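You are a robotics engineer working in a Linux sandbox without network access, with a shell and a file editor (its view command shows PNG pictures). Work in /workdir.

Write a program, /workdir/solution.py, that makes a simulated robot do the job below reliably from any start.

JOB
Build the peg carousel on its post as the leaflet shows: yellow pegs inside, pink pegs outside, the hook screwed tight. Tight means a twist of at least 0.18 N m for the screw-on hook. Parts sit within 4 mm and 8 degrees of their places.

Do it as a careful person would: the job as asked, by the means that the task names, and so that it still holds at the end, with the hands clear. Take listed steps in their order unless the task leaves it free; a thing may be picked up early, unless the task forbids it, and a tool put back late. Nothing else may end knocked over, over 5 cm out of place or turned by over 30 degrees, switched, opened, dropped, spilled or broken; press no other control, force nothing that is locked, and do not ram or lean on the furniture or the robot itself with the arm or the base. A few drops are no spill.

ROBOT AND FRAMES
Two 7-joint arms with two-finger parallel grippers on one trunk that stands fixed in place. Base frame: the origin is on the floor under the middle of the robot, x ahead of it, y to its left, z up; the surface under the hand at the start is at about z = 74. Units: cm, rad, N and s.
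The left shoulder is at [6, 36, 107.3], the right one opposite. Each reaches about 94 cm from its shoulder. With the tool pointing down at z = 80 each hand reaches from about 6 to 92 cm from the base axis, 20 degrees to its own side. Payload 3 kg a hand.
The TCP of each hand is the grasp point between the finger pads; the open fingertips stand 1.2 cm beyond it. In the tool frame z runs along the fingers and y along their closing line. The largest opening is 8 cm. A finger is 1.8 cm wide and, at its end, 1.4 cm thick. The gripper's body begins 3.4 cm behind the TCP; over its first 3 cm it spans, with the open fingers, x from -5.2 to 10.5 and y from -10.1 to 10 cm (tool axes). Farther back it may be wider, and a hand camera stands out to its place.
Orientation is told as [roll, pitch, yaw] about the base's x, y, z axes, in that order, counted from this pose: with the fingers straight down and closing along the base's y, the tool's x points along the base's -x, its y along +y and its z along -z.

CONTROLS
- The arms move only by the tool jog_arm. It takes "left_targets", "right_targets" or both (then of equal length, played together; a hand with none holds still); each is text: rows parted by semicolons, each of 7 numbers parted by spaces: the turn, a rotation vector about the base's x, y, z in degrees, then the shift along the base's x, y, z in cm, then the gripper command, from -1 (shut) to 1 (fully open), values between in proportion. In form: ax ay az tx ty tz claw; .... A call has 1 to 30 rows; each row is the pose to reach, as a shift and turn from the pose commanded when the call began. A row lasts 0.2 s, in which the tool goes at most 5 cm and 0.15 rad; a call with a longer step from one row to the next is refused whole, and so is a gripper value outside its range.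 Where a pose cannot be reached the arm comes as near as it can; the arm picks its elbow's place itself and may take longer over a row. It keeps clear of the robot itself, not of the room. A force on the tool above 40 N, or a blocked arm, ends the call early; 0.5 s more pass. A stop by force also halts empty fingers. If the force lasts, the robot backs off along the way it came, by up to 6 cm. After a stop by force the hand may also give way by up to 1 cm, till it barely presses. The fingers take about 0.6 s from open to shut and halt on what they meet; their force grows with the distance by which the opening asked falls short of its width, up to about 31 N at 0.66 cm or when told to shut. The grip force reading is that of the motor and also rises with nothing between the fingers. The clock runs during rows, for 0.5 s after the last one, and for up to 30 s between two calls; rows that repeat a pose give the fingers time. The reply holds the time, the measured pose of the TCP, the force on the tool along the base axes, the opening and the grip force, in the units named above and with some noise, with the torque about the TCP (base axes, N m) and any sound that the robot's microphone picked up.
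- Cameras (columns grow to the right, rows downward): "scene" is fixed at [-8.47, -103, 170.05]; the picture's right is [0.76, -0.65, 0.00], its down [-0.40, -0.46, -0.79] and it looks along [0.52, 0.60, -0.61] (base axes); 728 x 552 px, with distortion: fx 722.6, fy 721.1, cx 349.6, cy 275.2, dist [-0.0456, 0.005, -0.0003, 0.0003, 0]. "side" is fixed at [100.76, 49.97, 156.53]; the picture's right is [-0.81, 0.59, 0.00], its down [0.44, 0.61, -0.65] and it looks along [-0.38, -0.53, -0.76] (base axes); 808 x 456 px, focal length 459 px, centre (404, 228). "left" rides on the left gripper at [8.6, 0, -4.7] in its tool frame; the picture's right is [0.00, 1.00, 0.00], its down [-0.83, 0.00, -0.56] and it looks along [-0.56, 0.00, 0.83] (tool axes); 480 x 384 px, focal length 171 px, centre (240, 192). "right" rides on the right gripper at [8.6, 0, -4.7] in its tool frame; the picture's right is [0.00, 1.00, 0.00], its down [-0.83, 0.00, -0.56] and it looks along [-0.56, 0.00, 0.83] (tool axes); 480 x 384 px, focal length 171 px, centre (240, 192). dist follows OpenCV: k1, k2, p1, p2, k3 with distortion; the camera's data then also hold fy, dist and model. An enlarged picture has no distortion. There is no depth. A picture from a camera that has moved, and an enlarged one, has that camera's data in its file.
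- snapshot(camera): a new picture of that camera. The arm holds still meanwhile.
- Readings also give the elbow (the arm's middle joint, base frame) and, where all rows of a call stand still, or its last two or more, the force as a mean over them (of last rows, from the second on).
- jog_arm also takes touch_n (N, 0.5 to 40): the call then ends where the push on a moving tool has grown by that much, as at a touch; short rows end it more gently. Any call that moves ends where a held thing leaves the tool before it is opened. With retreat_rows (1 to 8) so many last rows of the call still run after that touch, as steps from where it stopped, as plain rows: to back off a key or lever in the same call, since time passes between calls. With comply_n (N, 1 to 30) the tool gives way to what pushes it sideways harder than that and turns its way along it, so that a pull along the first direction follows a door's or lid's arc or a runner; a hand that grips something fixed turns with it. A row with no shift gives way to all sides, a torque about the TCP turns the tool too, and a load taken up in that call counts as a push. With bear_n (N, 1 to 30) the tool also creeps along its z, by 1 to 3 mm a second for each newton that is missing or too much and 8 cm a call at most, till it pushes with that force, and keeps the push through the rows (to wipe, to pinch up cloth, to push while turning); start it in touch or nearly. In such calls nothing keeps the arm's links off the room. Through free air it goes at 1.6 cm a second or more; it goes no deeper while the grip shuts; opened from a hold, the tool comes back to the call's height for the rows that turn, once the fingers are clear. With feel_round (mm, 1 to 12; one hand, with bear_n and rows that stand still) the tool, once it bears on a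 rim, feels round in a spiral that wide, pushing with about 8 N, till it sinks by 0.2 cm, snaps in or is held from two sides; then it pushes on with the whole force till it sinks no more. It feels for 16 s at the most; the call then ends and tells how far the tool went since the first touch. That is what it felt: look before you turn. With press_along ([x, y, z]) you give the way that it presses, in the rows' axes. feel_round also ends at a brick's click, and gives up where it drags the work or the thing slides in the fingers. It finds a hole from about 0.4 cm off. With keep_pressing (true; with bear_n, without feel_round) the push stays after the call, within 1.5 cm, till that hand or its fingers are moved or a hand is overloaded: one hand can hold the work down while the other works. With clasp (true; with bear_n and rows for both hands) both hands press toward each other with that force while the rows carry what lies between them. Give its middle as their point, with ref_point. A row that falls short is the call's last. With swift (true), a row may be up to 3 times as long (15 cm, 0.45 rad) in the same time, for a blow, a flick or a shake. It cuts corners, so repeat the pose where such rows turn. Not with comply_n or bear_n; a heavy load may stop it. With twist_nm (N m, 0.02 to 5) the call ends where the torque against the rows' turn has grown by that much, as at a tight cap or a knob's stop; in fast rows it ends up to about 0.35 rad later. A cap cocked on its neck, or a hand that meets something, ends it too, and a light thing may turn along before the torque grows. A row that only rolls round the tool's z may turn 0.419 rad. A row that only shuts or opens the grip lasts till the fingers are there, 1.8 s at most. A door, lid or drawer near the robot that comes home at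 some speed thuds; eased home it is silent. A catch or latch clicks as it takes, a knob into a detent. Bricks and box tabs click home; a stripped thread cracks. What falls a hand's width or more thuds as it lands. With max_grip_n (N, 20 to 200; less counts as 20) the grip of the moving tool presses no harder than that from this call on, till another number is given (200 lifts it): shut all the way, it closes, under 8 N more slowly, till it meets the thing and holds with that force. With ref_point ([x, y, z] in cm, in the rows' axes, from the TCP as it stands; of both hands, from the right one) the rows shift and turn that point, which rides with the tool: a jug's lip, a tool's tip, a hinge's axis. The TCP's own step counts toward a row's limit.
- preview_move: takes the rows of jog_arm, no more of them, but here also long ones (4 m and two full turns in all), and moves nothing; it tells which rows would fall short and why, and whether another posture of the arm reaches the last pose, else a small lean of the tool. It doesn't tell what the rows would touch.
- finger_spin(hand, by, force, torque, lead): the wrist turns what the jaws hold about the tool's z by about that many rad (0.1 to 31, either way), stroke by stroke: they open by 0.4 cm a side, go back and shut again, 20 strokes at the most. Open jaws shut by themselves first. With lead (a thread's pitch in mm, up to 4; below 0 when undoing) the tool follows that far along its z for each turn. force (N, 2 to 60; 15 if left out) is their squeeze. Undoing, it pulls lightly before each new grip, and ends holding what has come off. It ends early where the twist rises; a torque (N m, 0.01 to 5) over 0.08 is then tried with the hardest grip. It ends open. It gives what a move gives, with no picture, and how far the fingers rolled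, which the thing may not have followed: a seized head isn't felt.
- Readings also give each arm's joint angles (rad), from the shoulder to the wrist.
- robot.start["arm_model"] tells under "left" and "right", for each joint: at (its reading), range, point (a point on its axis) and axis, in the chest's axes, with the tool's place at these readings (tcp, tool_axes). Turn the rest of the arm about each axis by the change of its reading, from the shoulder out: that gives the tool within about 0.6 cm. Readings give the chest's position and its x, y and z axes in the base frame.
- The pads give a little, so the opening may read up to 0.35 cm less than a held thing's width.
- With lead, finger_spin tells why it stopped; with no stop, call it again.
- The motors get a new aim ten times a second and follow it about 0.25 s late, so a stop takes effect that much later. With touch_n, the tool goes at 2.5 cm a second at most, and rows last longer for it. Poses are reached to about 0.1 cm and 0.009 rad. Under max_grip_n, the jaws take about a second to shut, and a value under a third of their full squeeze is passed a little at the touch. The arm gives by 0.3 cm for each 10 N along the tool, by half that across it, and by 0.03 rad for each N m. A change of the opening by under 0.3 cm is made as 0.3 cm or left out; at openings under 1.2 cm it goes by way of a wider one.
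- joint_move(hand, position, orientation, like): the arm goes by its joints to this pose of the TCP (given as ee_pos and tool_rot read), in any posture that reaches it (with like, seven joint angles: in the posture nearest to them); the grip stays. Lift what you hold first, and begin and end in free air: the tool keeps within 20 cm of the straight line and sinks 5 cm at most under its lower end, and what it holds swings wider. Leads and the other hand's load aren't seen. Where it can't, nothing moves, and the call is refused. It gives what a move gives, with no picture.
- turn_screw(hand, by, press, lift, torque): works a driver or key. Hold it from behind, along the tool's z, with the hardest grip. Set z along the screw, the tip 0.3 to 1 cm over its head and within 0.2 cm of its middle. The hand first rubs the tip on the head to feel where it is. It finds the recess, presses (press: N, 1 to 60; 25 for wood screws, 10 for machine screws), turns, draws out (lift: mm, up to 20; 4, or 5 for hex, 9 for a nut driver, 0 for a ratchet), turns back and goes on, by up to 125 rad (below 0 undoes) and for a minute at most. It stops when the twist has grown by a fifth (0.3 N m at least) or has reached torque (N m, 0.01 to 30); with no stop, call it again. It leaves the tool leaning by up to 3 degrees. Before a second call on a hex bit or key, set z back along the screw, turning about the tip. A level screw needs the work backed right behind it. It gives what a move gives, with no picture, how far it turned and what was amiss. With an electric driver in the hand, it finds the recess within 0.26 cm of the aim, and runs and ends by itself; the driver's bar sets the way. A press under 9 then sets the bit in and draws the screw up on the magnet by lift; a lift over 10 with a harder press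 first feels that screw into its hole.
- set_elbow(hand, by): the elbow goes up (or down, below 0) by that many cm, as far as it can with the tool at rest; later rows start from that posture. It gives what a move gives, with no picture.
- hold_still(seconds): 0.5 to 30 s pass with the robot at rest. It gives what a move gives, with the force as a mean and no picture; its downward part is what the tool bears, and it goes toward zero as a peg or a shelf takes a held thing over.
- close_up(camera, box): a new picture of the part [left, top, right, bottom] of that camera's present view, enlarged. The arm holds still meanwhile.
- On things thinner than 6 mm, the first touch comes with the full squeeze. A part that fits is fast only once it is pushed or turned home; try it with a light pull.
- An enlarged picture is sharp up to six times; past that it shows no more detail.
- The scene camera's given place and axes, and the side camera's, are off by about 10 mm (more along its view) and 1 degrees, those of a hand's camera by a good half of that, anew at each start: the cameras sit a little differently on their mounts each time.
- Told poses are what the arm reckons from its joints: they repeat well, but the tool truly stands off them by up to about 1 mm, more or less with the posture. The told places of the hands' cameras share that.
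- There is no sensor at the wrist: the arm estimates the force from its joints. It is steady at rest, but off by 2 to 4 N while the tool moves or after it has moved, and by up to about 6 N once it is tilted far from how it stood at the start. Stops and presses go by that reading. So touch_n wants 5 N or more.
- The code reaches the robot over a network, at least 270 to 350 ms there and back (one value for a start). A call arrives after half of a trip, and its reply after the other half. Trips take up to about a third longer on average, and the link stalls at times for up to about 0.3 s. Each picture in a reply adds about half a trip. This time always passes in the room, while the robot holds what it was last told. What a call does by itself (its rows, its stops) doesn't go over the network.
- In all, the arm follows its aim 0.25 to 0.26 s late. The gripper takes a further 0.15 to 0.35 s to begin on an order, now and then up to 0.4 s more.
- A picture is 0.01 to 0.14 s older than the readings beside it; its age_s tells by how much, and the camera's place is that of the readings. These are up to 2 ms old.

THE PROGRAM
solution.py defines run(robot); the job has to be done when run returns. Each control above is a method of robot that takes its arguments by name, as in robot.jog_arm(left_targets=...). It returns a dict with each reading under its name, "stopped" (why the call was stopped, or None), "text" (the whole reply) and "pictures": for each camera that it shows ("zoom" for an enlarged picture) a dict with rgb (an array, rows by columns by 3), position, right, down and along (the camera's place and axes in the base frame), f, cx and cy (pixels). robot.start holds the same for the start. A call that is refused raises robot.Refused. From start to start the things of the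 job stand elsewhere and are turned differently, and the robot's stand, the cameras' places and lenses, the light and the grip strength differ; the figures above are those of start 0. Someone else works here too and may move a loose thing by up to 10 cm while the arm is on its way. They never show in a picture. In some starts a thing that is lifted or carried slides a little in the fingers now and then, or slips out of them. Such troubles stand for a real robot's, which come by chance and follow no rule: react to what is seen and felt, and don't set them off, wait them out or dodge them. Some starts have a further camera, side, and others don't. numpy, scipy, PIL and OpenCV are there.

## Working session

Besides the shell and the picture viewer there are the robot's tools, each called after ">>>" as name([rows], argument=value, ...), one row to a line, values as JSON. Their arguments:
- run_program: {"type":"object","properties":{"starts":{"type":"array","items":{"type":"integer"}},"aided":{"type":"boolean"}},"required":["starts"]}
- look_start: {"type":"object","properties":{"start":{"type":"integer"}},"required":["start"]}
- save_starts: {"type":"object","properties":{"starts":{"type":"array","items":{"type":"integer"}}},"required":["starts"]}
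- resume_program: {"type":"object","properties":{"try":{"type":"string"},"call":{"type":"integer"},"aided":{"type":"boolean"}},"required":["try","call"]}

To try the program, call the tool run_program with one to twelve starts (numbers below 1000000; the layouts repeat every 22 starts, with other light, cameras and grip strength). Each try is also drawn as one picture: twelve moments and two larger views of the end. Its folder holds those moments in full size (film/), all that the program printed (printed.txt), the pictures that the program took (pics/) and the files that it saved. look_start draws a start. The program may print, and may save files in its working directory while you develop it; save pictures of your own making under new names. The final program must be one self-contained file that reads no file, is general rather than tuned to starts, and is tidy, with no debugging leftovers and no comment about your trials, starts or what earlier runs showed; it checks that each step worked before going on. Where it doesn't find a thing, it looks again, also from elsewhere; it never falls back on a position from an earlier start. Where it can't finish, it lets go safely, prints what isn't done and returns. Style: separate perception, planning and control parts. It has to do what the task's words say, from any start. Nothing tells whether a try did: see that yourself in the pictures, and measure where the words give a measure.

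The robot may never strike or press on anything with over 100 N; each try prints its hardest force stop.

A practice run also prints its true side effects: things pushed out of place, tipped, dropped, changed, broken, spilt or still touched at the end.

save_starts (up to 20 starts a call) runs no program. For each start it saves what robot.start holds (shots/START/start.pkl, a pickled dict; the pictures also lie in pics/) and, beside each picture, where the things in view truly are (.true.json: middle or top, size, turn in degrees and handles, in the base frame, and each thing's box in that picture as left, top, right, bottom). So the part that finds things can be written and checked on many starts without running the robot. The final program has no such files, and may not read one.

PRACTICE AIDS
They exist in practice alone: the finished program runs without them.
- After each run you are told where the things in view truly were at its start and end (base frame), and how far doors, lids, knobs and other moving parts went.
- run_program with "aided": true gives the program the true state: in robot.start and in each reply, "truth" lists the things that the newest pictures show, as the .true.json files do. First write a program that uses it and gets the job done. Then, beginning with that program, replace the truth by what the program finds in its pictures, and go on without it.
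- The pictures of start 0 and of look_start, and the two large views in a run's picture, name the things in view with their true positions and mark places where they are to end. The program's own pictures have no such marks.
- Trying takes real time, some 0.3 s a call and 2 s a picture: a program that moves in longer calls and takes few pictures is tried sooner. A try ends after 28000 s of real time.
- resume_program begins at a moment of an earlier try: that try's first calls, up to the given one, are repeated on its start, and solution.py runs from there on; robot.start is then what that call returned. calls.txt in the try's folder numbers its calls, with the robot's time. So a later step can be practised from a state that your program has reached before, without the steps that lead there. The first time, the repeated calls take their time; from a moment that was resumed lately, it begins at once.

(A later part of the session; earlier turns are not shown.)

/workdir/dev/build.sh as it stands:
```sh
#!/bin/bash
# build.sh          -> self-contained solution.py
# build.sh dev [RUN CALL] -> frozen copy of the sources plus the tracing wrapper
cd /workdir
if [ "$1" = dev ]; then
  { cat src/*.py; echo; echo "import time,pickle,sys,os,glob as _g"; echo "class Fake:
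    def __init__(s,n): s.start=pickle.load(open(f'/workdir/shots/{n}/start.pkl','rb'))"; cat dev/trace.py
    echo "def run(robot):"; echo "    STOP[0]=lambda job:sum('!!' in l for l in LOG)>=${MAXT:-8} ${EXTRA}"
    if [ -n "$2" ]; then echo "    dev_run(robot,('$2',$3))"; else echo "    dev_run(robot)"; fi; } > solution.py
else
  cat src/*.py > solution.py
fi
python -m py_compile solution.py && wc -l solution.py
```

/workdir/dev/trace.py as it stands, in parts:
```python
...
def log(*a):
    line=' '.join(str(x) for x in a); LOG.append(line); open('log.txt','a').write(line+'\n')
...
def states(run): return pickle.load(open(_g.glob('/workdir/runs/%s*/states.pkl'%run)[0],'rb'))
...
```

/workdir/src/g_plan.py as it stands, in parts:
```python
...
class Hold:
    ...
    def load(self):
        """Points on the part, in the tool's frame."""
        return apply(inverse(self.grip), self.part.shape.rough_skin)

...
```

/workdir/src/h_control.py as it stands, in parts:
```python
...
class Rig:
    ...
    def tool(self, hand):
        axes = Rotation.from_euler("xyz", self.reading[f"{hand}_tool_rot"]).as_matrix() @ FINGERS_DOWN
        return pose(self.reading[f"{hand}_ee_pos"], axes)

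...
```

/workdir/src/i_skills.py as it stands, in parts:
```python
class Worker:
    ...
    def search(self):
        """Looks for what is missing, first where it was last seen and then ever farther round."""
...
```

```bash
cd /workdir; head -70 runs/038_start106/log.txt | cut -c1-200
```

```text
#414 t777 r433 search
#417 t781 r439 look_again arm [ 59.58 -10.38  75.35]
      #421 identify arm False agree 0.01 at [ 59.58 -10.38  75.35] axis [0.93 0.37 0.  ] moved [0. 0. 0.]
   !! the arm isn't where it was
#422 t788 r444 search
      elbow right 2.8 [-7.0, -26.0, 136.0] [-0.8, -0.8, -0.3, 2.6, -0.2, 1.3, -0.3]
      elbow left 3.8 [27.0, 27.0, 131.0] [0.2, 0.5, 0.4, 1.8, -0.5, 1.2, -0.6]
      elbow left 1.5 [-6.0, 25.0, 136.0] [-0.9, -0.7, -0.2, 2.6, -0.2, 1.3, -0.4]
      elbow right 1.5 [28.0, -23.0, 128.0] [0.4, 0.7, 0.4, 1.6, -0.7, 1.0, -1.2]
#442 t858 r499 pick right arm site(0, 0, 1.9) [ 62.08 -20.76  76.02] tilt45 open3.7 cost2.18
      #445 identify arm False agree 0.46 at [ 63.58 -16.44  79.32] axis [-0.43 -0.55  0.72] moved [0. 0. 0.]
   !! the arm isn't where it was
#446 t870 r510 search
#455 t909 r553 pick right arm site(0, 0, 1.9) [ 62.92 -16.65  86.19] tilt0 open3.7 cost0.82
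      #458 identify arm True agree 0.99 at [ 62.84 -18.38  80.73] axis [-0.02 -0.92  0.38] moved [-0.01 -0.01  0.04]
      shut 2.59 force 23.2 [ 0.4 -0.3  1. ]
   !! the fingers missed the arm
#464 t934 r565 pick right arm site(0, 0, 1.9) [ 62.89 -16.67  86.4 ] tilt15 open3.7 cost1.21
      #467 identify arm True agree 0.99 at [ 62.83 -18.4   80.72] axis [-0.02 -0.92  0.38] moved [-0.02 -0.01 -0.02]
      #467 refit yellow peg agree 0.41 moved [-0.67 -0.9   0.  ] tilt 3.9 turn 49.2
      shut 1.86 force 23.2 [1.  0.  1.7]
#472 t944 r574 put_down right arm site(0, 0, 1.9) [ 70.37 -35.88  76.05] tilt52 open3.3 cost0.83
      #481 identify arm True agree 1.00 at [ 73.3  -41.1   75.38] axis [ 0.01 -0.01  1.  ] moved [-0.04 -0.03 -0.04]
#481 t958 r589 search
      elbow right 2.3 [-8.0, -27.0, 136.0] [-0.8, -0.8, -0.3, 2.6, -0.2, 1.3, -0.3]
      elbow left 1.0 [22.0, 28.0, 135.0] [0.2, 0.3, 0.5, 2.1, -0.5, 1.1, -0.5]
#497 t993 r610 pick right arm site(4, 0, 0.6) [ 72.42 -39.6   75.35] tilt0 open4.5 cost0.08
      #502 identify arm True agree 0.99 at [ 73.3  -41.09  75.39] axis [ 0. -0.  1.] moved [ 0.    0.   -0.03]
      shut 2.67 force 22.7 [0.3 0.1 0.7]
#507 t1014 r620 mount on hub [ 63.68 -17.47  87.09] tilt2 cost0.71
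      #510 refit hub agree 0.93 moved [-0.    0.07 -0.01] tilt 0.2 turn 5.2
      #512 refit hub agree 0.92 moved [-0.02  0.03 -0.02] tilt 0.2 turn 0.6
      #519 refit arm agree 0.94 moved [-0.04  0.05  0.03] tilt 1.7 turn 1.7
#519 t1028 r636 pick right hook site(0, 0, 1.9) [ 49.7  -47.28  76.64] tilt15 open4.8 cost0.67
      #522 identify hook True agree 0.94 at [ 50.53 -48.75  76.38] axis [ 0.51 -0.84 -0.16] moved [-0.1   0.08  0.02]
      shut 2.92 force 22.5 [ 0.2 -0.2  0.5]
#527 t1042 r646 hand_over to left [0.   0.   6.85] [62.7   9.18 88.72]
      shut 0.78 force 23.2 [-0.8 -2.8  4.1]
#541 t1071 r673 mount on hub [63.06 -9.93 95.72] tilt1 cost0.05
      elbow right 19.4 [-8.0, -27.0, 135.0] [-0.7, -0.8, -0.3, 2.6, -0.2, 1.3, -0.3]
      #556 refit hook agree 0.89 moved [-0.03  0.    0.01] tilt 1.4 turn 1.5
#556 t1102 r706 screw_hook
      #562 refit hook agree 0.87 moved [ 0.01 -0.05  0.66] tilt 1.0 turn 1.2
      #562 refit hook agree 0.71 moved [ 0.01 -0.05  0.62] tilt 1.0 turn 2.5
      #562 refit hook agree 0.67 moved [-0.01 -0.03  0.48] tilt 0.6 turn 3.5
      #562 refit hook agree 0.68 moved [ 0.01 -0.05  0.64] tilt 0.9 turn 0.9
      #562 refit hook agree 0.67 moved [-0.01 -0.03  0.53] tilt 0.5 turn 0.6
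      #562 refit hook agree 0.72 moved [-0.01 -0.04  0.56] tilt 0.7 turn 3.8
      #562 refit hook agree 0.87 moved [ 0.01 -0.05  0.66] tilt 1.0 turn 1.3
      #562 refit hook agree 0.72 moved [ 0.01 -0.05  0.65] tilt 0.9 turn 2.3
      #562 refit hook agree 0.67 moved [ 0.01 -0.05  0.64] tilt 1.1 turn 1.1
      #562 refit hook agree 0.66 moved [ 0.01 -0.05  0.64] tilt 0.9 turn 2.1
      #562 refit hook agree 0.65 moved [-0.02 -0.03  0.47] tilt 0.2 turn 1.5
      #562 refit hook agree 0.72 moved [-0.01 -0.04  0.57] tilt 0.7 turn 3.7
      #562 refit hook agree 0.87 moved [ 0.02 -0.08  0.1 ] tilt 1.1 turn 1.4
      #562 refit hook agree 0.73 moved [ 0.02 -0.08  0.11] tilt 0.8 turn 1.6
      #562 refit hook agree 0.69 moved [ 0.02 -0.08  0.11] tilt 0.7 turn 1.5
      #562 refit hook agree 0.68 moved [ 0.02 -0.08  0.11] tilt 0.9 turn 1.0
      #562 refit hook agree 0.68 moved [ 0.02 -0.08  0.1 ] tilt 1.0 turn 1.6
      #562 refit hook agree 0.73 moved [ 0.02 -0.08  0.1 ] tilt 1.1 turn 1.4
      #562 refit hook agree 0.87 moved [ 0.02 -0.08  0.1 ] tilt 1.1 turn 1.4
      #562 refit hook agree 0.72 moved [ 0.02 -0.09  0.12] tilt 0.8 turn 2.1
      #562 refit hook agree 0.68 moved [ 0.02 -0.08  0.1 ] tilt 1.1 turn 3.7
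      #562 refit hook agree 0.66 moved [ 0.02 -0.08  0.11] tilt 1.1 turn 1.1
      #562 refit hook agree 0.68 moved [ 0.03 -0.09  0.13] tilt 0.4 turn 0.6
      #562 refit hook agree 0.73 moved [ 0.02 -0.08  0.1 ] tilt 1.0 turn 1.7
      #566 stop jog_arm stopped in row 21 (right hand): the torque grew by the amount asked; the commanded pose is now the measured one ([63.0, -10.0, 95.5], [-1.0, -1.0, 1.0])
      twist 0.00 yaw 54 z 95.51 open 0.82
      twist 0.02 yaw -36 z 95.43 open 0.81
      twist 0.05 yaw -59 z 95.44 open 0.81
```

View /workdir/runs/038_start106/film.png

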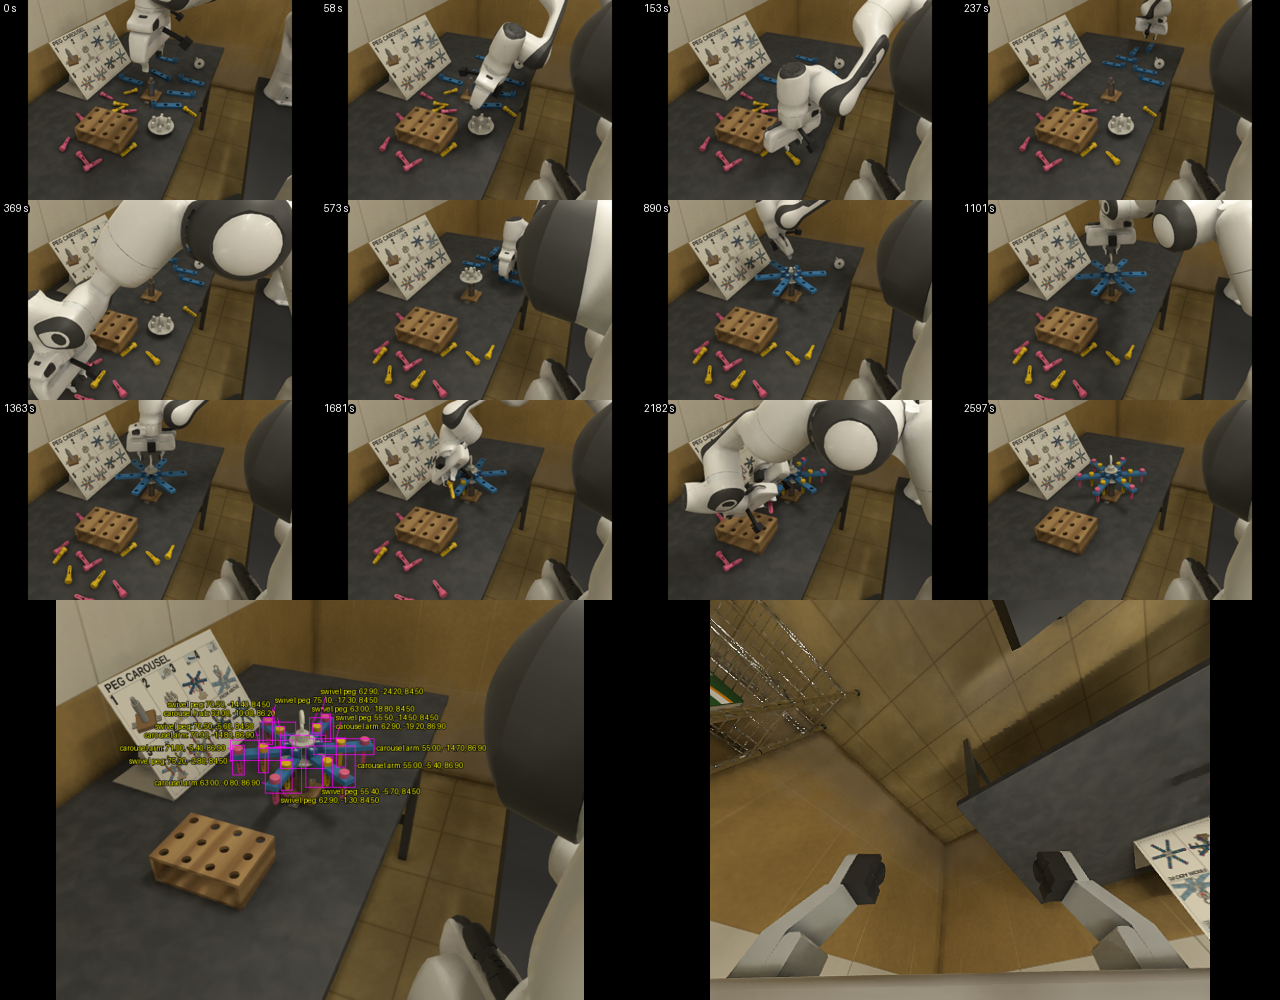

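```bash
cd /workdir; mkdir -p backup/src_n; cp src/*.py backup/src_n/; MAXT=30 dev/build.sh dev
```

```text
3430 solution.py
```

>>> run_program(starts=[110,111,112,113,114,115,128])

```text
start 110: the program ran to its end; ended at 2514 s after 1029 calls; force stops 0; side effects: pc hook on the floor; picture: runs/039_start110/film.png
truly, at the start (base frame, cm): carousel hub middle [46.0, 14.9, 77.7], turned -71.0 degrees; carousel arm middle [58.8, -22.2, 75.4], turned 120.0 degrees; carousel arm middle [50.6, -37.9, 75.4], turned -92.0 degrees; carousel arm middle [75.6, -19.2, 75.4], turned -79.0 degrees; carousel arm middle [85.7, -52.7, 75.4], turned -55.0 degrees; carousel arm middle [71.7, -38.9, 75.4], turned 104.0 degrees; carousel arm middle [46.5, -11.7, 75.4], turned -175.0 degrees; swivel peg middle [50.8, 3.7, 74.8], turned -8.0 degrees; swivel peg middle [56.1, 5.1, 74.8], turned -170.0 degrees; swivel peg middle [63.2, -2.2, 74.8], turned 109.0 degrees; swivel peg middle [57.2, -6.6, 74.8], turned -180.0 degrees; swivel peg middle [79.9, -4.8, 74.8], turned 101.0 degrees; swivel peg middle [82.0, -15.6, 74.8], turned 140.0 degrees; swivel peg middle [74.5, -4.4, 74.9], turned 5.0 degrees; swivel peg middle [79.8, 25.9, 74.8], turned 148.0 degrees; swivel peg middle [69.8, -16.2, 74.9], turned -33.0 degrees
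truly, at the end (base frame, cm): carousel hub middle [63.0, -15.0, 86.2], turned -89.0 degrees; carousel arm middle [54.9, -10.6, 86.8], turned 151.0 degrees; carousel arm middle [70.9, -10.2, 86.8], turned 31.0 degrees; carousel arm middle [55.1, -19.8, 86.8], turned -149.0 degrees; carousel arm middle [63.2, -24.3, 86.8], turned -89.0 degrees; carousel arm middle [62.8, -5.8, 86.8], turned 91.0 degrees; carousel arm middle [71.1, -19.4, 86.8], turned -29.0 degrees; swivel peg middle [50.8, 3.7, 74.8], turned -8.0 degrees; swivel peg middle [59.1, 40.4, 74.8], turned -179.0 degrees; swivel peg middle [71.6, 38.0, 74.8], turned 178.0 degrees; swivel peg middle [54.0, 32.9, 74.8], turned 180.0 degrees; swivel peg middle [43.8, 30.1, 74.8], turned 150.0 degrees; swivel peg middle [64.2, -62.1, 74.8], turned -120.0 degrees; swivel peg middle [51.4, 25.5, 74.9], turned -43.0 degrees; swivel peg middle [79.8, 25.9, 74.8], turned 148.0 degrees; swivel peg middle [44.1, -2.1, 74.9], turned -18.0 degrees
Trying again: the hook isn't in the left hand.
Trying again: the yellow peg isn't in the left hand.
Trying again: the arm isn't in the right hand.
Trying again: the arm isn't in the right hand.
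Trying again: the hook isn't where it was.
Trying again: no hook is in sight.
Trying again: no hook is in sight.
Trying again: no hook is in sight.
Trying again: no hook is in sight.
Trying again: no hook is in sight.
Trying again: no hook is in sight.
Trying again: no hook is in sight.
Trying again: no hook is in sight.
Trying again: no hook is in sight.
Trying again: no hook is in sight.
Trying again: no hook is in sight.
Trying again: no hook is in sight.
Trying again: no hook is in sight.
Trying again: no hook is in sight.
undone ['1 x hook to mount', '6 x yellow peg to mount'] real 2112 s

start 111: the program ran to its end; ended at 3834 s after 1885 calls; force stops 0; side effects: none; picture: runs/039_start111/film.png
truly, at the start (base frame, cm): carousel hub middle [55.3, 15.9, 77.7], turned -175.0 degrees; carousel arm middle [64.0, -35.8, 75.4], turned 29.0 degrees; carousel arm middle [79.0, -15.2, 75.4], turned 89.0 degrees; carousel arm middle [93.0, -48.4, 75.4], turned -2.0 degrees; carousel arm middle [81.4, -30.9, 75.4], turned -132.0 degrees; carousel arm middle [88.9, -5.5, 75.4], turned 92.0 degrees; carousel arm middle [49.3, -7.2, 75.4], turned -81.0 degrees; swivel peg middle [55.3, 23.9, 74.8], turned 123.0 degrees; swivel peg middle [64.8, 3.3, 74.9], turned -52.0 degrees; swivel peg middle [70.8, 31.8, 74.8], turned 90.0 degrees; swivel peg middle [67.1, -4.5, 75.4], turned 140.0 degrees; swivel peg middle [91.4, 15.1, 74.8], turned -128.0 degrees; swivel peg middle [81.9, -2.0, 74.8], turned -77.0 degrees; swivel peg middle [67.4, 29.1, 74.8], turned -122.0 degrees; swivel peg middle [76.0, 1.5, 74.8], turned 62.0 degrees; swivel peg middle [59.1, -7.0, 74.8], turned 144.0 degrees
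truly, at the end (base frame, cm): carousel hub middle [68.0, -10.0, 86.2], turned 150.0 degrees; carousel arm middle [59.9, -5.5, 86.9], turned 151.0 degrees; carousel arm middle [76.0, -5.4, 86.9], turned 30.0 degrees; carousel arm middle [67.9, -19.2, 86.9], turned -91.0 degrees; carousel arm middle [76.0, -14.6, 86.9], turned -30.0 degrees; carousel arm middle [68.0, -0.8, 86.9], turned 90.0 degrees; carousel arm middle [60.0, -14.7, 86.9], turned -150.0 degrees; swivel peg middle [67.8, -1.4, 84.6], turned -161.0 degrees; swivel peg middle [68.0, -18.7, 84.5], turned 30.0 degrees; swivel peg middle [60.5, -5.7, 84.5], turned 76.0 degrees; swivel peg middle [75.5, -14.4, 84.6], turned 45.0 degrees; swivel peg middle [60.5, -14.5, 84.5], turned -60.0 degrees; swivel peg middle [75.4, -5.6, 84.6], turned -12.0 degrees; swivel peg middle [55.6, -3.2, 84.6], turned -177.0 degrees; swivel peg middle [67.9, -24.2, 84.6], turned 106.0 degrees; swivel peg middle [67.9, 4.2, 84.6], turned -14.0 degrees
Trying again: the yellow peg isn't in the right hand.
Trying again: the pink peg isn't in the right hand.
Trying again: the pink peg isn't in the right hand.
Trying again: the pink peg isn't in the left hand.
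Trying again: the yellow peg isn't in the left hand.
Trying again: the fingers missed the arm.
Trying again: the fingers missed the arm.
Trying again: the yellow peg can't be gripped as planned.
Trying again: the pink peg isn't in the left hand.
Trying again: the pink peg isn't in the left hand.
Trying again: the pink peg can't be gripped as planned.
Trying again: the pink peg isn't in the left hand.
Trying again: the pink peg isn't in the right hand.
undone [] real 3206 s

start 112: the program ran to its end; ended at 2360 s after 1180 calls; force stops 0; side effects: none; picture: runs/039_start112/film.png
truly, at the start (base frame, cm): carousel hub middle [74.0, -2.2, 77.7], turned -57.0 degrees; carousel arm middle [53.3, -19.5, 75.4], turned -147.0 degrees; carousel arm middle [42.5, -19.3, 75.4], turned -85.0 degrees; carousel arm middle [56.0, -37.7, 75.4], turned 92.0 degrees; carousel arm middle [62.5, -37.1, 75.4], turned 96.0 degrees; carousel arm middle [69.1, -29.6, 75.4], turned 97.0 degrees; carousel arm middle [44.4, -3.8, 75.4], turned -138.0 degrees; swivel peg middle [74.7, 23.4, 74.8], turned 8.0 degrees; swivel peg middle [63.5, -8.4, 75.5], turned -113.0 degrees; swivel peg middle [50.4, 26.5, 74.8], turned -170.0 degrees; swivel peg middle [80.9, 27.8, 74.8], turned -67.0 degrees; swivel peg middle [77.2, 12.2, 74.8], turned -161.0 degrees; swivel peg middle [56.7, 15.3, 75.2], turned 2.0 degrees; swivel peg middle [49.7, 4.0, 74.8], turned -129.0 degrees; swivel peg middle [48.4, 35.1, 74.8], turned -38.0 degrees; swivel peg middle [40.6, 11.2, 74.8], turned 8.0 degrees
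truly, at the end (base frame, cm): carousel hub middle [58.0, -5.0, 86.2], turned -31.0 degrees; carousel arm middle [50.0, -9.6, 86.9], turned -149.0 degrees; carousel arm middle [66.0, -9.7, 86.9], turned -30.0 degrees; carousel arm middle [50.0, -0.4, 86.9], turned 150.0 degrees; carousel arm middle [58.0, 4.2, 86.9], turned 91.0 degrees; carousel arm middle [66.0, -0.5, 86.9], turned 30.0 degrees; carousel arm middle [58.0, -14.3, 86.9], turned -90.0 degrees; swivel peg middle [57.9, 3.7, 84.5], turned -57.0 degrees; swivel peg middle [65.5, -0.7, 84.5], turned 149.0 degrees; swivel peg middle [50.4, -9.4, 84.5], turned -77.0 degrees; swivel peg middle [57.8, -13.8, 84.5], turned -47.0 degrees; swivel peg middle [65.5, -9.5, 84.5], turned 15.0 degrees; swivel peg middle [50.4, -0.5, 84.5], turned 23.0 degrees; swivel peg middle [57.9, -19.3, 84.5], turned -15.0 degrees; swivel peg middle [57.8, 9.3, 84.5], turned 150.0 degrees; swivel peg middle [70.3, -12.1, 84.5], turned 2.0 degrees
undone [] real 2077 s

start 113: the program ran to its end; ended at 2539 s after 1301 calls; force stops 0; side effects: none; picture: runs/039_start113/film.png
truly, at the start (base frame, cm): carousel hub middle [69.7, -21.7, 77.7], turned 125.0 degrees; carousel arm middle [43.9, -56.0, 75.4], turned 146.0 degrees; carousel arm middle [72.2, -57.1, 75.4], turned -179.0 degrees; carousel arm middle [57.0, -41.1, 75.4], turned -167.0 degrees; carousel arm middle [44.2, -28.1, 75.4], turned 6.0 degrees; carousel arm middle [71.6, -45.4, 75.4], turned 106.0 degrees; carousel arm middle [47.2, -12.2, 75.4], turned -97.0 degrees; swivel peg middle [54.2, -19.2, 75.4], turned -151.0 degrees; swivel peg middle [56.9, -6.3, 74.8], turned 11.0 degrees; swivel peg middle [75.3, 7.4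, 74.8], turned -169.0 degrees; swivel peg middle [45.2, -1.1, 74.8], turned 94.0 degrees; swivel peg middle [71.8, -8.3, 74.9], turned -74.0 degrees; swivel peg middle [51.8, -13.7, 74.8], turned 65.0 degrees; swivel peg middle [78.2, -10.5, 74.8], turned -98.0 degrees; swivel peg middle [52.2, 18.6, 74.8], turned -97.0 degrees; swivel peg middle [37.7, -13.5, 74.8], turned 148.0 degrees
truly, at the end (base frame, cm): carousel hub middle [58.0, -25.0, 86.2], turned 90.0 degrees; carousel arm middle [58.0, -15.8, 86.9], turned 90.0 degrees; carousel arm middle [66.0, -29.7, 86.9], turned -30.0 degrees; carousel arm middle [58.0, -34.3, 86.9], turned -89.0 degrees; carousel arm middle [66.0, -20.4, 86.9], turned 31.0 degrees; carousel arm middle [50.0, -29.6, 86.9], turned -150.0 degrees; carousel arm middle [50.1, -20.3, 86.9], turned 150.0 degrees; swivel peg middle [58.0, -16.4, 84.5], turned -170.0 degrees; swivel peg middle [58.0, -33.9, 84.5], turned -43.0 degrees; swivel peg middle [50.6, -29.4, 84.5], turned 75.0 degrees; swivel peg middle [65.6, -20.6, 84.5], turned -178.0 degrees; swivel peg middle [65.4, -29.4, 84.6], turned 90.0 degrees; swivel peg middle [50.5, -20.7, 84.5], turned -91.0 degrees; swivel peg middle [58.1, -39.3, 84.6], turned -32.0 degrees; swivel peg middle [57.9, -10.9, 84.6], turned 13.0 degrees; swivel peg middle [45.8, -17.9, 84.6], turned 45.0 degrees
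Trying again: the arm isn't in the right hand.
Trying again: the arm doesn't go on.
undone [] real 2305 s

start 114: the program ran to its end; ended at 2840 s after 1481 calls; force stops 0; side effects: none; picture: runs/039_start114/film.png
truly, at the start (base frame, cm): carousel hub middle [79.5, 27.6, 77.7], turned 127.0 degrees; carousel arm middle [41.7, -34.4, 75.4], turned 97.0 degrees; carousel arm middle [51.3, -56.7, 75.4], turned -37.0 degrees; carousel arm middle [54.8, -33.1, 75.4], turned 14.0 degrees; carousel arm middle [54.6, -43.9, 75.4], turned 17.0 degrees; carousel arm middle [72.6, -47.7, 75.4], turned -39.0 degrees; carousel arm middle [58.0, -7.3, 75.4], turned 16.0 degrees; swivel peg middle [47.9, 16.0, 74.8], turned 20.0 degrees; swivel peg middle [41.1, 7.4, 74.8], turned 54.0 degrees; swivel peg middle [50.1, -15.6, 74.8], turned 172.0 degrees; swivel peg middle [70.0, -9.0, 74.8], turned -161.0 degrees; swivel peg middle [55.2, 2.9, 74.8], turned 155.0 degrees; swivel peg middle [54.1, 14.9, 74.8], turned 133.0 degrees; swivel peg middle [74.7, -1.1, 74.8], turned -98.0 degrees; swivel peg middle [78.1, -22.7, 74.8], turned 127.0 degrees; swivel peg middle [42.4, -9.2, 74.8], turned 17.0 degrees
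truly, at the end (base frame, cm): carousel hub middle [63.0, -20.0, 86.2], turned 90.0 degrees; carousel arm middle [62.9, -10.8, 86.9], turned 92.0 degrees; carousel arm middle [63.0, -29.2, 86.9], turned -90.0 degrees; carousel arm middle [55.0, -15.4, 86.9], turned 150.0 degrees; carousel arm middle [71.0, -24.6, 86.9], turned -30.0 degrees; carousel arm middle [71.0, -15.4, 86.9], turned 30.0 degrees; carousel arm middle [55.0, -24.7, 86.9], turned -149.0 degrees; swivel peg middle [62.9, -11.4, 84.5], turned 77.0 degrees; swivel peg middle [55.4, -24.4, 84.5], turned -47.0 degrees; swivel peg middle [70.4, -24.5, 84.6], turned 14.0 degrees; swivel peg middle [62.9, -28.9, 84.6], turned -46.0 degrees; swivel peg middle [55.4, -15.7, 84.6], turned -63.0 degrees; swivel peg middle [70.5, -15.8, 84.6], turned -76.0 degrees; swivel peg middle [50.8, -12.9, 84.6], turned -177.0 degrees; swivel peg middle [62.7, -5.9, 84.6], turned -163.0 degrees; swivel peg middle [62.9, -34.3, 84.6], turned -24.0 degrees
Trying again: the pink peg can't be gripped as planned.
Trying again: the pink peg can't be gripped as planned.
Trying again: the arm isn't in the right hand.
undone [] real 2550 s

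start 115: the program ran to its end; ended at 2796 s after 1424 calls; force stops 0; side effects: none; picture: runs/039_start115/film.png
truly, at the start (base frame, cm): carousel hub middle [38.5, 21.4, 77.7], turned 13.0 degrees; carousel arm middle [46.2, -16.2, 75.4], turned -30.0 degrees; carousel arm middle [51.6, -48.3, 75.4], turned 177.0 degrees; carousel arm middle [62.6, -19.9, 75.4], turned -147.0 degrees; carousel arm middle [39.7, -28.5, 75.4], turned -161.0 degrees; carousel arm middle [66.8, -5.6, 75.4], turned -108.0 degrees; carousel arm middle [41.1, -2.6, 75.4], turned 87.0 degrees; swivel peg middle [42.8, 38.3, 74.8], turned 79.0 degrees; swivel peg middle [70.9, 21.1, 74.8], turned -75.0 degrees; swivel peg middle [70.3, 26.4, 74.8], turned 176.0 degrees; swivel peg middle [49.4, 6.5, 74.8], turned -39.0 degrees; swivel peg middle [55.5, -3.8, 75.8], turned 172.0 degrees; swivel peg middle [55.6, 11.4, 74.8], turned -53.0 degrees; swivel peg middle [63.6, 1.6, 74.8], turned 161.0 degrees; swivel peg middle [60.0, 43.1, 74.8], turned -2.0 degrees; swivel peg middle [48.7, 0.9, 75.8], turned 124.0 degrees
truly, at the end (base frame, cm): carousel hub middle [53.0, 0.0, 86.2], turned -29.0 degrees; carousel arm middle [61.0, -4.6, 86.9], turned -29.0 degrees; carousel arm middle [45.1, -4.7, 86.9], turned -150.0 degrees; carousel arm middle [53.0, 9.2, 86.9], turned 90.0 degrees; carousel arm middle [53.1, -9.2, 86.9], turned -90.0 degrees; carousel arm middle [61.0, 4.7, 86.9], turned 31.0 degrees; carousel arm middle [45.0, 4.7, 86.9], turned 149.0 degrees; swivel peg middle [45.5, 4.4, 84.5], turned -78.0 degrees; swivel peg middle [53.0, 8.7, 84.6], turned 122.0 degrees; swivel peg middle [45.5, -4.5, 84.6], turned -25.0 degrees; swivel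 peg middle [60.4, 4.4, 84.5], turned -179.0 degrees; swivel peg middle [53.1, -8.6, 84.5], turned 165.0 degrees; swivel peg middle [60.6, -4.2, 84.6], turned -77.0 degrees; swivel peg middle [65.3, -7.1, 84.6], turned 130.0 degrees; swivel peg middle [65.2, 7.2, 84.6], turned -105.0 degrees; swivel peg middle [53.0, 14.1, 84.6], turned -165.0 degrees
Trying again: the pink peg can't be gripped as planned.
Trying again: the carousel's arms aren't straight.
undone [] real 2399 s

start 128: the program ran to its end; ended at 2451 s after 1222 calls; force stops 0; side effects: none; picture: runs/039_start128/film.png
truly, at the start (base frame, cm): carousel hub middle [50.5, 9.5, 77.7], turned -134.0 degrees; carousel arm middle [48.8, -29.6, 75.4], turned 175.0 degrees; carousel arm middle [78.0, -18.2, 75.4], turned 175.0 degrees; carousel arm middle [50.3, -16.6, 75.4], turned 11.0 degrees; carousel arm middle [65.6, -29.1, 75.4], turned -23.0 degrees; carousel arm middle [69.3, -47.7, 75.4], turned -9.0 degrees; carousel arm middle [53.7, -5.5, 75.4], turned -159.0 degrees; swivel peg middle [72.2, 5.3, 74.8], turned 156.0 degrees; swivel peg middle [73.0, 1.8, 74.8], turned 108.0 degrees; swivel peg middle [57.4, 24.2, 74.8], turned -22.0 degrees; swivel peg middle [79.3, 17.5, 74.8], turned 11.0 degrees; swivel peg middle [73.5, -8.9, 74.8], turned -49.0 degrees; swivel peg middle [42.6, -5.1, 74.9], turned -132.0 degrees; swivel peg middle [67.3, 4.6, 74.8], turned 129.0 degrees; swivel peg middle [84.7, 16.2, 74.8], turned -118.0 degrees; swivel peg middle [80.6, 30.7, 74.8], turned -163.0 degrees
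truly, at the end (base frame, cm): carousel hub middle [63.0, -10.0, 86.2], turned -151.0 degrees; carousel arm middle [71.0, -5.4, 86.9], turned 31.0 degrees; carousel arm middle [55.0, -14.6, 86.9], turned -149.0 degrees; carousel arm middle [63.0, -0.8, 86.9], turned 90.0 degrees; carousel arm middle [63.0, -19.3, 86.9], turned -89.0 degrees; carousel arm middle [71.0, -14.6, 86.9], turned -29.0 degrees; carousel arm middle [55.1, -5.3, 86.9], turned 150.0 degrees; swivel peg middle [55.4, -14.5, 84.5], turned -61.0 degrees; swivel peg middle [63.0, -18.9, 84.5], turned 44.0 degrees; swivel peg middle [70.5, -14.4, 84.5], turned -80.0 degrees; swivel peg middle [62.9, -1.3, 84.5], turned 60.0 degrees; swivel peg middle [55.5, -5.5, 84.5], turned -135.0 degrees; swivel peg middle [70.5, -5.7, 84.5], turned -104.0 degrees; swivel peg middle [50.8, -2.8, 84.5], turned 3.0 degrees; swivel peg middle [62.9, 4.2, 84.5], turned -29.0 degrees; swivel peg middle [50.7, -17.2, 84.5], turned 119.0 degrees
Trying again: the yellow peg can't be gripped as planned.
Trying again: the pink peg can't be gripped as planned.
Trying again: the yellow peg can't be gripped as planned.
undone [] real 2179 s
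```

```bash
cd /workdir; grep -n '!!' runs/039_start110/log.txt | head; cat dev/lg.sh dev/tr.sh
```

```text
46:   !! the hook isn't in the left hand
78:   !! the yellow peg isn't in the left hand
115:   !! the arm isn't in the right hand
135:   !! the arm isn't in the right hand
159:   !! the hook isn't where it was
#!/bin/bash
# lg.sh RUN FROM TO [all]: the log between two call numbers
awk -v a=$2 -v b=$3 '/^#/{n=substr($1,2)+0} n>=a&&n<=b' /workdir/runs/$1*/log.txt | grep -v "^      twist \|elbow" | { [ -z "$4" ] && grep -v "refit\|identify\|see_in_hand\|shut " || cat; } | sed 's/stop jog_arm stopped in//; s/the commanded pose is now the measured one//; s/the force on the tool changed by as much as was asked; the commanded pose now lies on the row.* (\[/touch ([/; s/  */ /g; s/0000000[0-9]*//; s/ r[0-9]* / /' | cut -c1-150 | uniq -c | sed 's/^ *1 //'
#!/bin/bash
# tr.sh RUN [context]: troubles with a little context
grep -v "^      twist \|elbow" /workdir/runs/$1*/log.txt -h | sed 's/stop jog_arm stopped in//; s/the commanded pose is now the measured one//; s/  */ /g; s/0000000[0-9]*//' | grep -B${2:-3} '!!' | cut -c1-170
```

View /workdir/runs/039_start110/film.png

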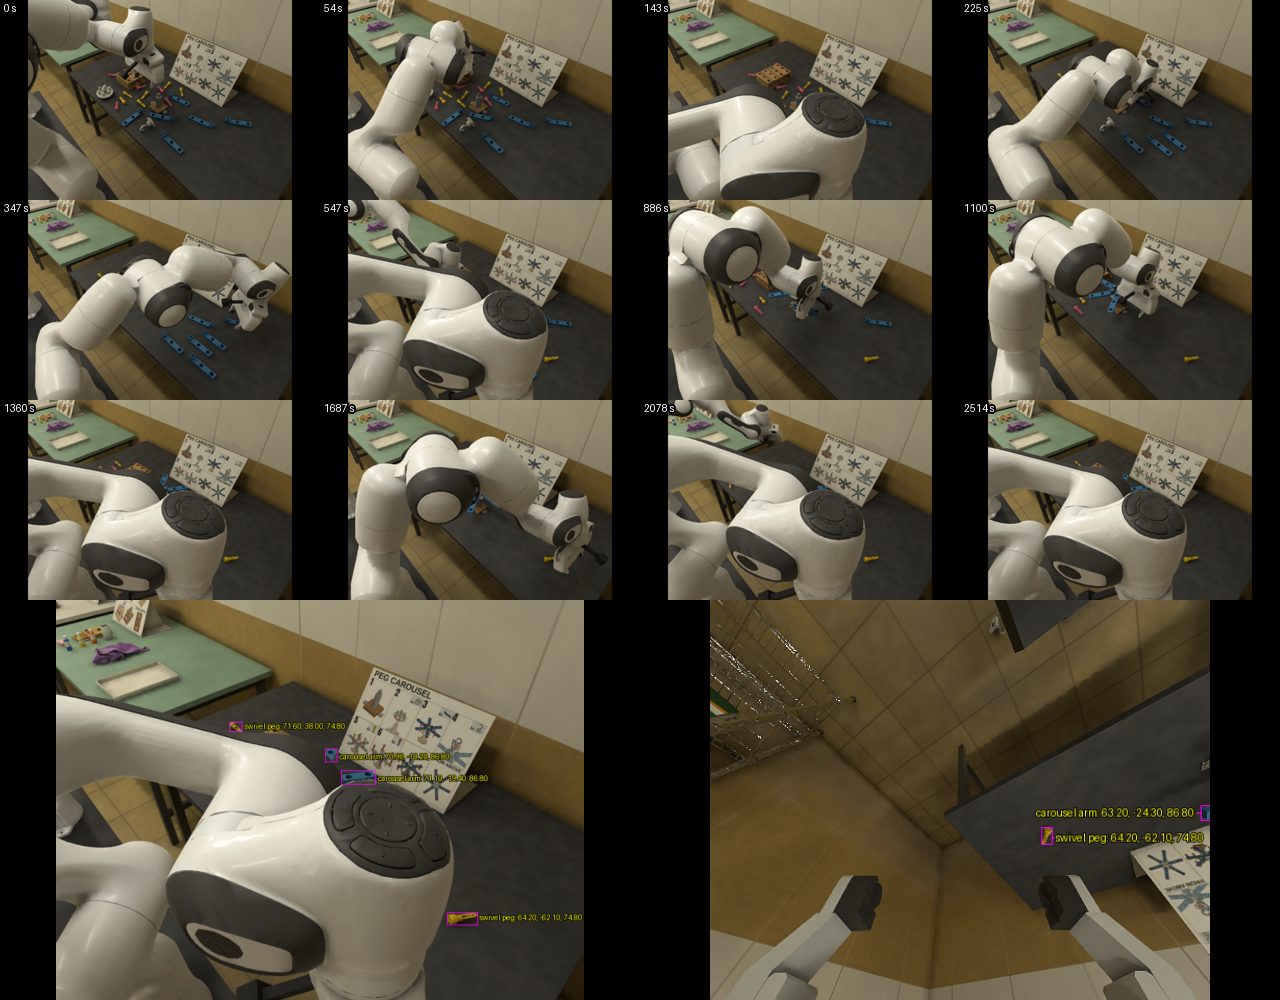

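```bash
cd /workdir; sed -n 30,56p runs/039_start110/log.txt | cut -c1-190; echo ...; sed -n 150,166p runs/039_start110/log.txt | cut -c1-190; head -3 runs/039_start110/calls.txt | cut -c1-200; cat dev/pics.py; cat dev/pv.py
```

```text
      #108 refit rack agree 0.92 moved [-0.23  0.27 -0.  ] tilt 0.0 turn 0.5
      shut 2.64 force 34.8 [-0.7  1.7  1.5]
#113 t228 r271 put_down right arm site(4, 0, 0.6) [ 51.5  -53.56  75.54] tilt15 open4.1 cost0.10
      #122 identify arm True agree 0.98 at [ 51.51 -55.25  75.4 ] axis [-0.01  0.    1.  ] moved [ 0.05 -0.03 -0.02]
#122 t242 r283 pick right pink peg site(0, 0, -0.6) [73.95 -7.05 75.63] tilt0 open4.0 cost0.13
      #125 identify pink peg True agree 0.97 at [74.5  -4.3  74.89] axis [-0.2  -0.98  0.09] moved [-0.02 -0.03  0.14]
      shut 2.03 force 34.9 [ 1.1 -0.6  2.2]
#130 t256 r291 put_down right pink peg site(0, 0, -0.6) [49.13 24.07 75.76] tilt6 open3.6 cost1.07
      #139 identify pink peg True agree 0.94 at [51.41 25.6  74.95] axis [-0.86 -0.5   0.1 ] moved [ 0.08  0.03 -0.06]
#139 t270 r303 pick left hook site(0, 0, 6.8500000000000005) [ 44.3  -22.02  75.9 ] tilt0 open2.6 cost0.30
      elbow right 8.7 [-8.0, -27.0, 135.0] [-0.7, -0.8, -0.3, 2.6, -0.2, 1.3, -0.3]
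      elbow left 2.1 [25.0, 16.0, 124.0] [0.7, 0.8, 0.3, 1.6, -0.3, 0.8, -2.0]
      #148 identify hook True agree 0.99 at [ 47.34 -22.06  76.36] axis [-0.99  0.03 -0.16] moved [-0.04  0.08  0.01]
      shut 0.84 force 35.1 [ 0.5 -1.3  1. ]
      #152 stop jog_arm stopped in row 3 (left hand): the held thing left the tool; the commanded pose is now the measured one ([44.3, -21.9, 82.9], [-2.0, -0.0, 0.0])
      sound thud
   !! the hook isn't in the left hand
#154 t303 r318 search
      elbow left 2.3 [-7.0, 26.0, 136.0] [-0.8, -0.8, -0.3, 2.6, -0.2, 1.3, -0.3]
#180 t383 r399 pick right yellow peg site(0, 0, -2.75) [80.68 -4.52 75.7 ] tilt15 open3.4 cost0.19
      #183 identify yellow peg True agree 0.97 at [80.03 -4.6  74.81] axis [0.97 0.21 0.11] moved [ 0.03  0.08 -0.1 ]
      shut 1.39 force 35.1 [-0.2 -1.   3.6]
#188 t407 r411 put_down right yellow peg site(0, 0, -2.75) [44.29 30.9  75.69] tilt19 open3.0 cost0.62
      #197 identify yellow peg True agree 0.98 at [43.9  30.27 74.81] axis [0.49 0.86 0.13] moved [ 0.   -0.2  -0.48]
#197 t424 r425 pick right yellow peg site(0, 0, -2.75) [ 82.51 -14.96  75.64] tilt15 open3.4 cost0.28
      #200 identify yellow peg True agree 0.97 at [ 82.08 -15.44  74.84] axis [0.64 0.76 0.13] moved [0.02 0.05 0.06]
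      shut 1.39 force 35.2 [ 0.2 -0.4  1.2]
...
      #475 refit arm agree 0.75 moved [ 0.09  0.11 -0.19] tilt 2.2 turn 2.2
#475 t901 r756 pick right arm site(5.5, 0, 0.6) [ 85.69 -52.37  75.52] tilt15 open4.5 cost0.40
      #478 identify arm True agree 1.00 at [ 85.72 -52.66  75.37] axis [-0.01  0.    1.  ] moved [-0.1  -0.11 -0.04]
      shut 2.64 force 34.9 [1.4 1.1 2.9]
#483 t913 r765 mount on hub [ 63.15 -23.9   87.16] tilt16 cost1.18
      #495 refit arm agree 1.00 moved [0.02 0.04 0.04] tilt 2.5 turn 2.6
#495 t929 r783 pick left hook site(0, 0, 0.25) [59.77 23.25 83.35] tilt15 open7.6 cost0.83
      elbow right 1.8 [-8.0, -27.0, 135.0] [-0.7, -0.8, -0.3, 2.6, -0.2, 1.3, -0.3]
      #501 identify hook False agree 0.20 at [57.5  25.76 82.51] axis [-0.65  0.72 -0.24] moved [0. 0. 0.]
   !! the hook isn't where it was
#502 t946 r794 search
      elbow left 1.4 [31.0, 24.0, 124.0] [0.4, 0.8, 0.3, 1.3, -0.6, 1.0, -1.4]
      elbow left 2.6 [-6.0, 26.0, 136.0] [-0.8, -0.8, -0.3, 2.6, -0.2, 1.3, -0.4]
#539 t1048 r869 search
      elbow left 1.1 [-7.0, 26.0, 136.0] [-0.8, -0.8, -0.3, 2.6, -0.2, 1.3, -0.3]
      elbow right 2.1 [24.0, -26.0, 132.0] [0.3, 0.5, 0.5, 1.9, -0.5, 1.2, -0.5]
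#575 t1164 r976 search
1 0.4 s preview_move
2 2.2 s jog_arm
3 2.6 s preview_move
# pics.py RUN FIRST LAST [cols]: montage of the pictures taken between two calls -> /tmp/m.png
import sys,glob,cv2,numpy as np,os
d=glob.glob('/workdir/runs/%s*'%sys.argv[1])[0]; a,b=int(sys.argv[2]),int(sys.argv[3]); cols=int(sys.argv[4]) if len(sys.argv)>4 else 3
calls=[int(l.split()[0]) for l in open(d+'/calls.txt') if l.split()[-1] in('snapshot','close_up')]
files=sorted((f for f in glob.glob(d+'/pics/*.png') if not os.path.basename(f).startswith('000')),key=lambda f:int(os.path.basename(f).split('_')[0]))
calls=calls[len(calls)-len(files):] if len(files)<len(calls) else calls
ims=[]
for c,f in zip(calls,files):
    if a<=c<=b:
        im=cv2.resize(cv2.imread(f),(1440//cols,1152//cols),interpolation=cv2.INTER_AREA); cv2.putText(im,'#%d %s'%(c,os.path.basename(f)),(4,14),0,.5,(0,255,0)); ims.append(im)
print(len(calls),len(files),len(ims)); ims=ims[:cols*cols+cols]; ims+=[0*ims[0]]*(-len(ims)%cols)
cv2.imwrite('/tmp/m.png',np.vstack([np.hstack(ims[k:k+cols]) for k in range(0,len(ims),cols)]))
# perception harness on saved runs (no stubs)
import sys,time,pickle,glob as _g
exec(open('/workdir/dev/x.py').read())
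exec(open('/workdir/dev/trace.py').read())
L=[]; log=lambda *a:L.append(a[0])
import re
def ags(): r=' '.join(re.search(r'agree 0?(\S+)',l).group(1) for l in L if 'agree' in l); L.clear(); return r
def at(run,call=None):
    """the job as it stood at a move boundary of a run"""
    ss=states(run); d=ss[-1] if call is None else [s for s in ss if s['call']==call][-1]
    job=Job(Fake(int(run.split('start')[1])%22)); thaw(job,d); job.worker.rig.reading=d['reading']; return job
def show(job,kinds_=None):
    for t in job.scene.things:
        if kinds_ is None or t.kind in kinds_: print(' ',t.kind,t.state,np.round(t.middle,2),'z-axis',np.round(t.at[:3,2],2),'yaw %.1f'%np.degrees(yaw_of(t.at)))
def pic(run,call,job,hand,opening=8.0):
    """the picture of that call as a View"""
    import glob,os,json
    d=glob.glob('/workdir/runs/%s*'%run)[0]
    calls=[int(l.split()[0]) for l in open(d+'/calls.txt') if l.split()[-1] in('snapshot','close_up')]
    files=sorted((f for f in glob.glob(d+'/pics/*.png') if not os.path.basename(f).startswith('000')),key=lambda f:int(os.path.basename(f).split('_')[0]))
    f=dict(zip(calls[len(calls)-len(files):],files))[call]
    p={k:np.array(v) if isinstance(v,list) else v for k,v in json.load(open(f[:-4]+'.json')).items()}; p['rgb']=cv2.imread(f)[...,::-1].copy()
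    v=View(p,job.worker.rig.cameras[hand],[])
    m=v.told@inverse(CAMERA_MOUNT); v.blockers=[Thing('gripper',gripper_shape(opening,False),m)]
    return v
```

```bash
cd /workdir; python dev/pics.py 039_start110 145 170 3; sed -n 146,160p runs/039_start110/calls.txt
```

```text
256 256 4
146 291.0 s jog_arm
147 292.4 s set_elbow
148 292.8 s close_up
149 294.4 s jog_arm
150 296.6 s jog_arm
151 298.2 s jog_arm
152 299.6 s jog_arm
153 301.4 s hold_still
154 303.1 s jog_arm
155 304.1 s preview_move
156 311.0 s jog_arm
157 312.2 s jog_arm
158 313.7 s set_elbow
159 314.1 s preview_move
160 318.9 s jog_arm
```

View /tmp/m.png

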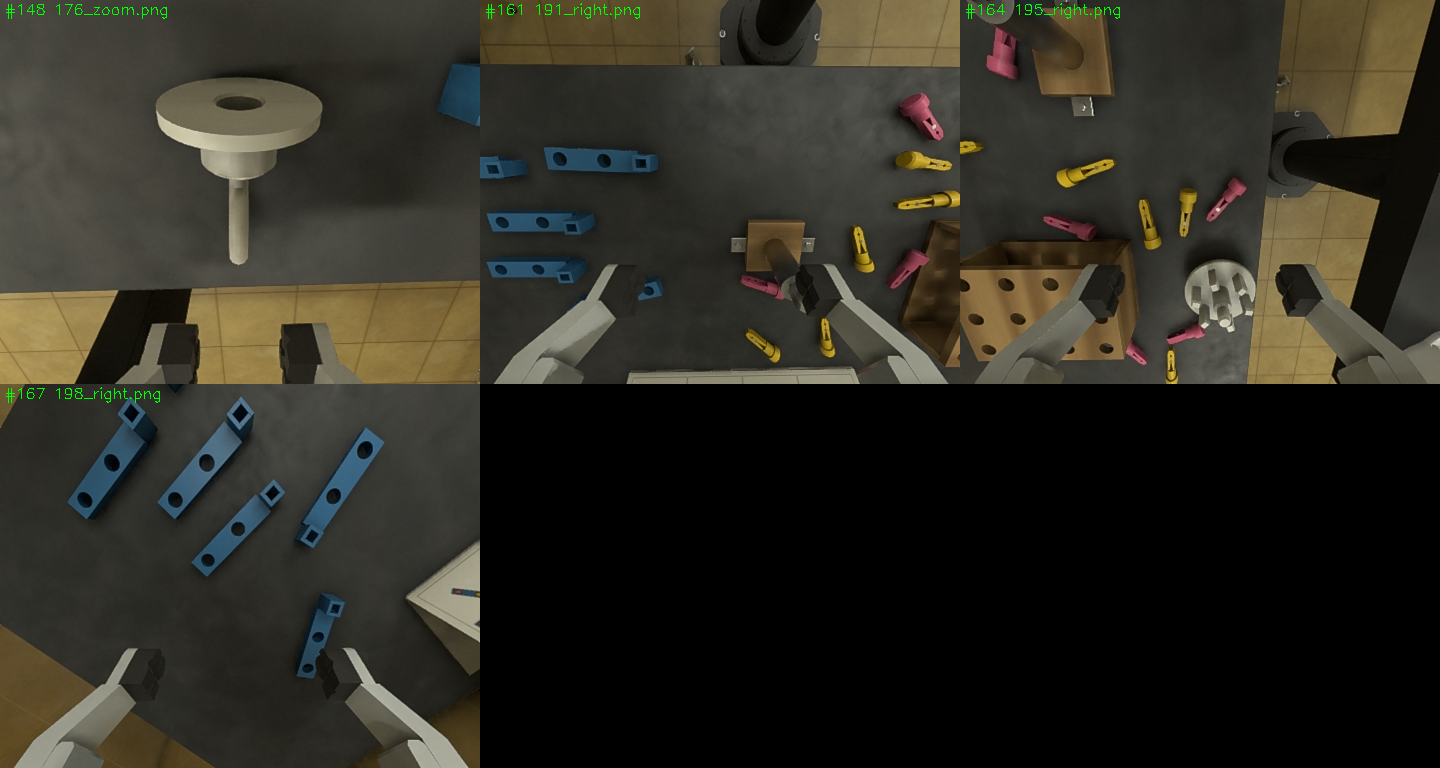

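```bash
cd /workdir; cat > dev/drops.py <<'E'
import glob,re,pickle,numpy as np,sys
rows=[]
for d in sorted(glob.glob('/workdir/runs/0[34]*')):
    try: ss=pickle.load(open(d+'/states.pkl','rb')); L=open(d+'/log.txt').read().split('\n')
    except Exception: continue
    if int(d.split('/')[-1][:3])<int(sys.argv[1]): continue
    move=''
    for i,l in enumerate(L):
        if l.startswith('#'): move=l.split()[3]; mc=int(l.split()[0][1:])
        m=re.search(r"#(\d+) stop.*left the tool.*?\(\[([-\d., ]+)\]",l)
        if not m: continue
        c=int(m.group(1)); p=np.array(eval(m.group(2)))
        k=next((re.search(r"the (.*) isn't in",x) for x in L[i:i+5] if "isn't in" in x),None)
        if not k: continue
        k=k.group(1)
        after=[s for s in ss if s['call']>=c]
        if len(after)<2: continue
        a=[t[1][:3,3] for t in after[0]['things'] if t[0]==k]; b=[t[1][:3,3] for t in after[1]['things'] if t[0]==k]
        new=[x for x in b if all(np.linalg.norm(x-y)>1.5 for y in a)]
        lo,hi=after[0]['table']; mar=min((p[:2]-lo).min(),(hi-p[:2]).min())
        rows.append((k,move,p[2]-74,mar,min([np.linalg.norm((x-p)[:2]) for x in new],default=np.nan),d.split('/')[-1],c))
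for k in sorted({r[0].split()[-1] for r in rows}):
    R=[r for r in rows if r[0].split()[-1]==k]; far=np.array([r[4] for r in R])
    print(k,len(R),'far pct50/90/max',np.nanpercentile(far,[50,90,100]).round(1),'nan',np.isnan(far).sum())
    print('   ',' '.join('%s:h%.0f/m%.0f/d%.0f'%(r[1][:4],r[2],r[3],r[4]) for r in sorted(R,key=lambda r:r[2])))
print(len({r[5] for r in rows}),'runs with drops')
E
python dev/drops.py 33; ls runs | awk -F_ '$1>=33' | wc -l
```

```text
arm 10 far pct50/90/max [4.5 6.2 6.4] nan 0
    pick:h8/m17/d4 pick:h8/m30/d5 pick:h8/m11/d6 pick:h8/m27/d4 pick:h8/m12/d5 pick:h8/m6/d4 put_:h16/m35/d6 moun:h19/m24/d2 moun:h22/m30/d1 moun:h22/m31/d5
hook 2 far pct50/90/max [28.2 43.7 47.6] nan 0
    pick:h9/m4/d48 pick:h9/m14/d9
hub 2 far pct50/90/max [28.8 36.6 38.5] nan 0
    moun:h20/m23/d19 moun:h20/m23/d39
peg 25 far pct50/90/max [ 4.1 10.  11.8] nan 3
    put_:h8/m12/d4 put_:h9/m8/d3 put_:h9/m18/d12 hand:h10/m18/d6 hand:h10/m31/d1 hand:h11/m12/d4 put_:h12/m15/d1 put_:h12/m21/d6 look:h12/m36/dnan hand:h14/m16/dnan put_:h15/m16/d1 put_:h15/m15/d4 moun:h15/m15/d0 put_:h16/m17/d4 look:h16/m35/d11 put_:h16/m15/d2 look:h16/m19/d8 sear:h17/m32/dnan look:h17/m30/d7 look:h17/m29/d2 look:h18/m29/d7 moun:h22/m24/d9 look:h24/m12/d10 moun:h25/m24/d2 hand:h30/m32/d10
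16 runs with drops
37
```

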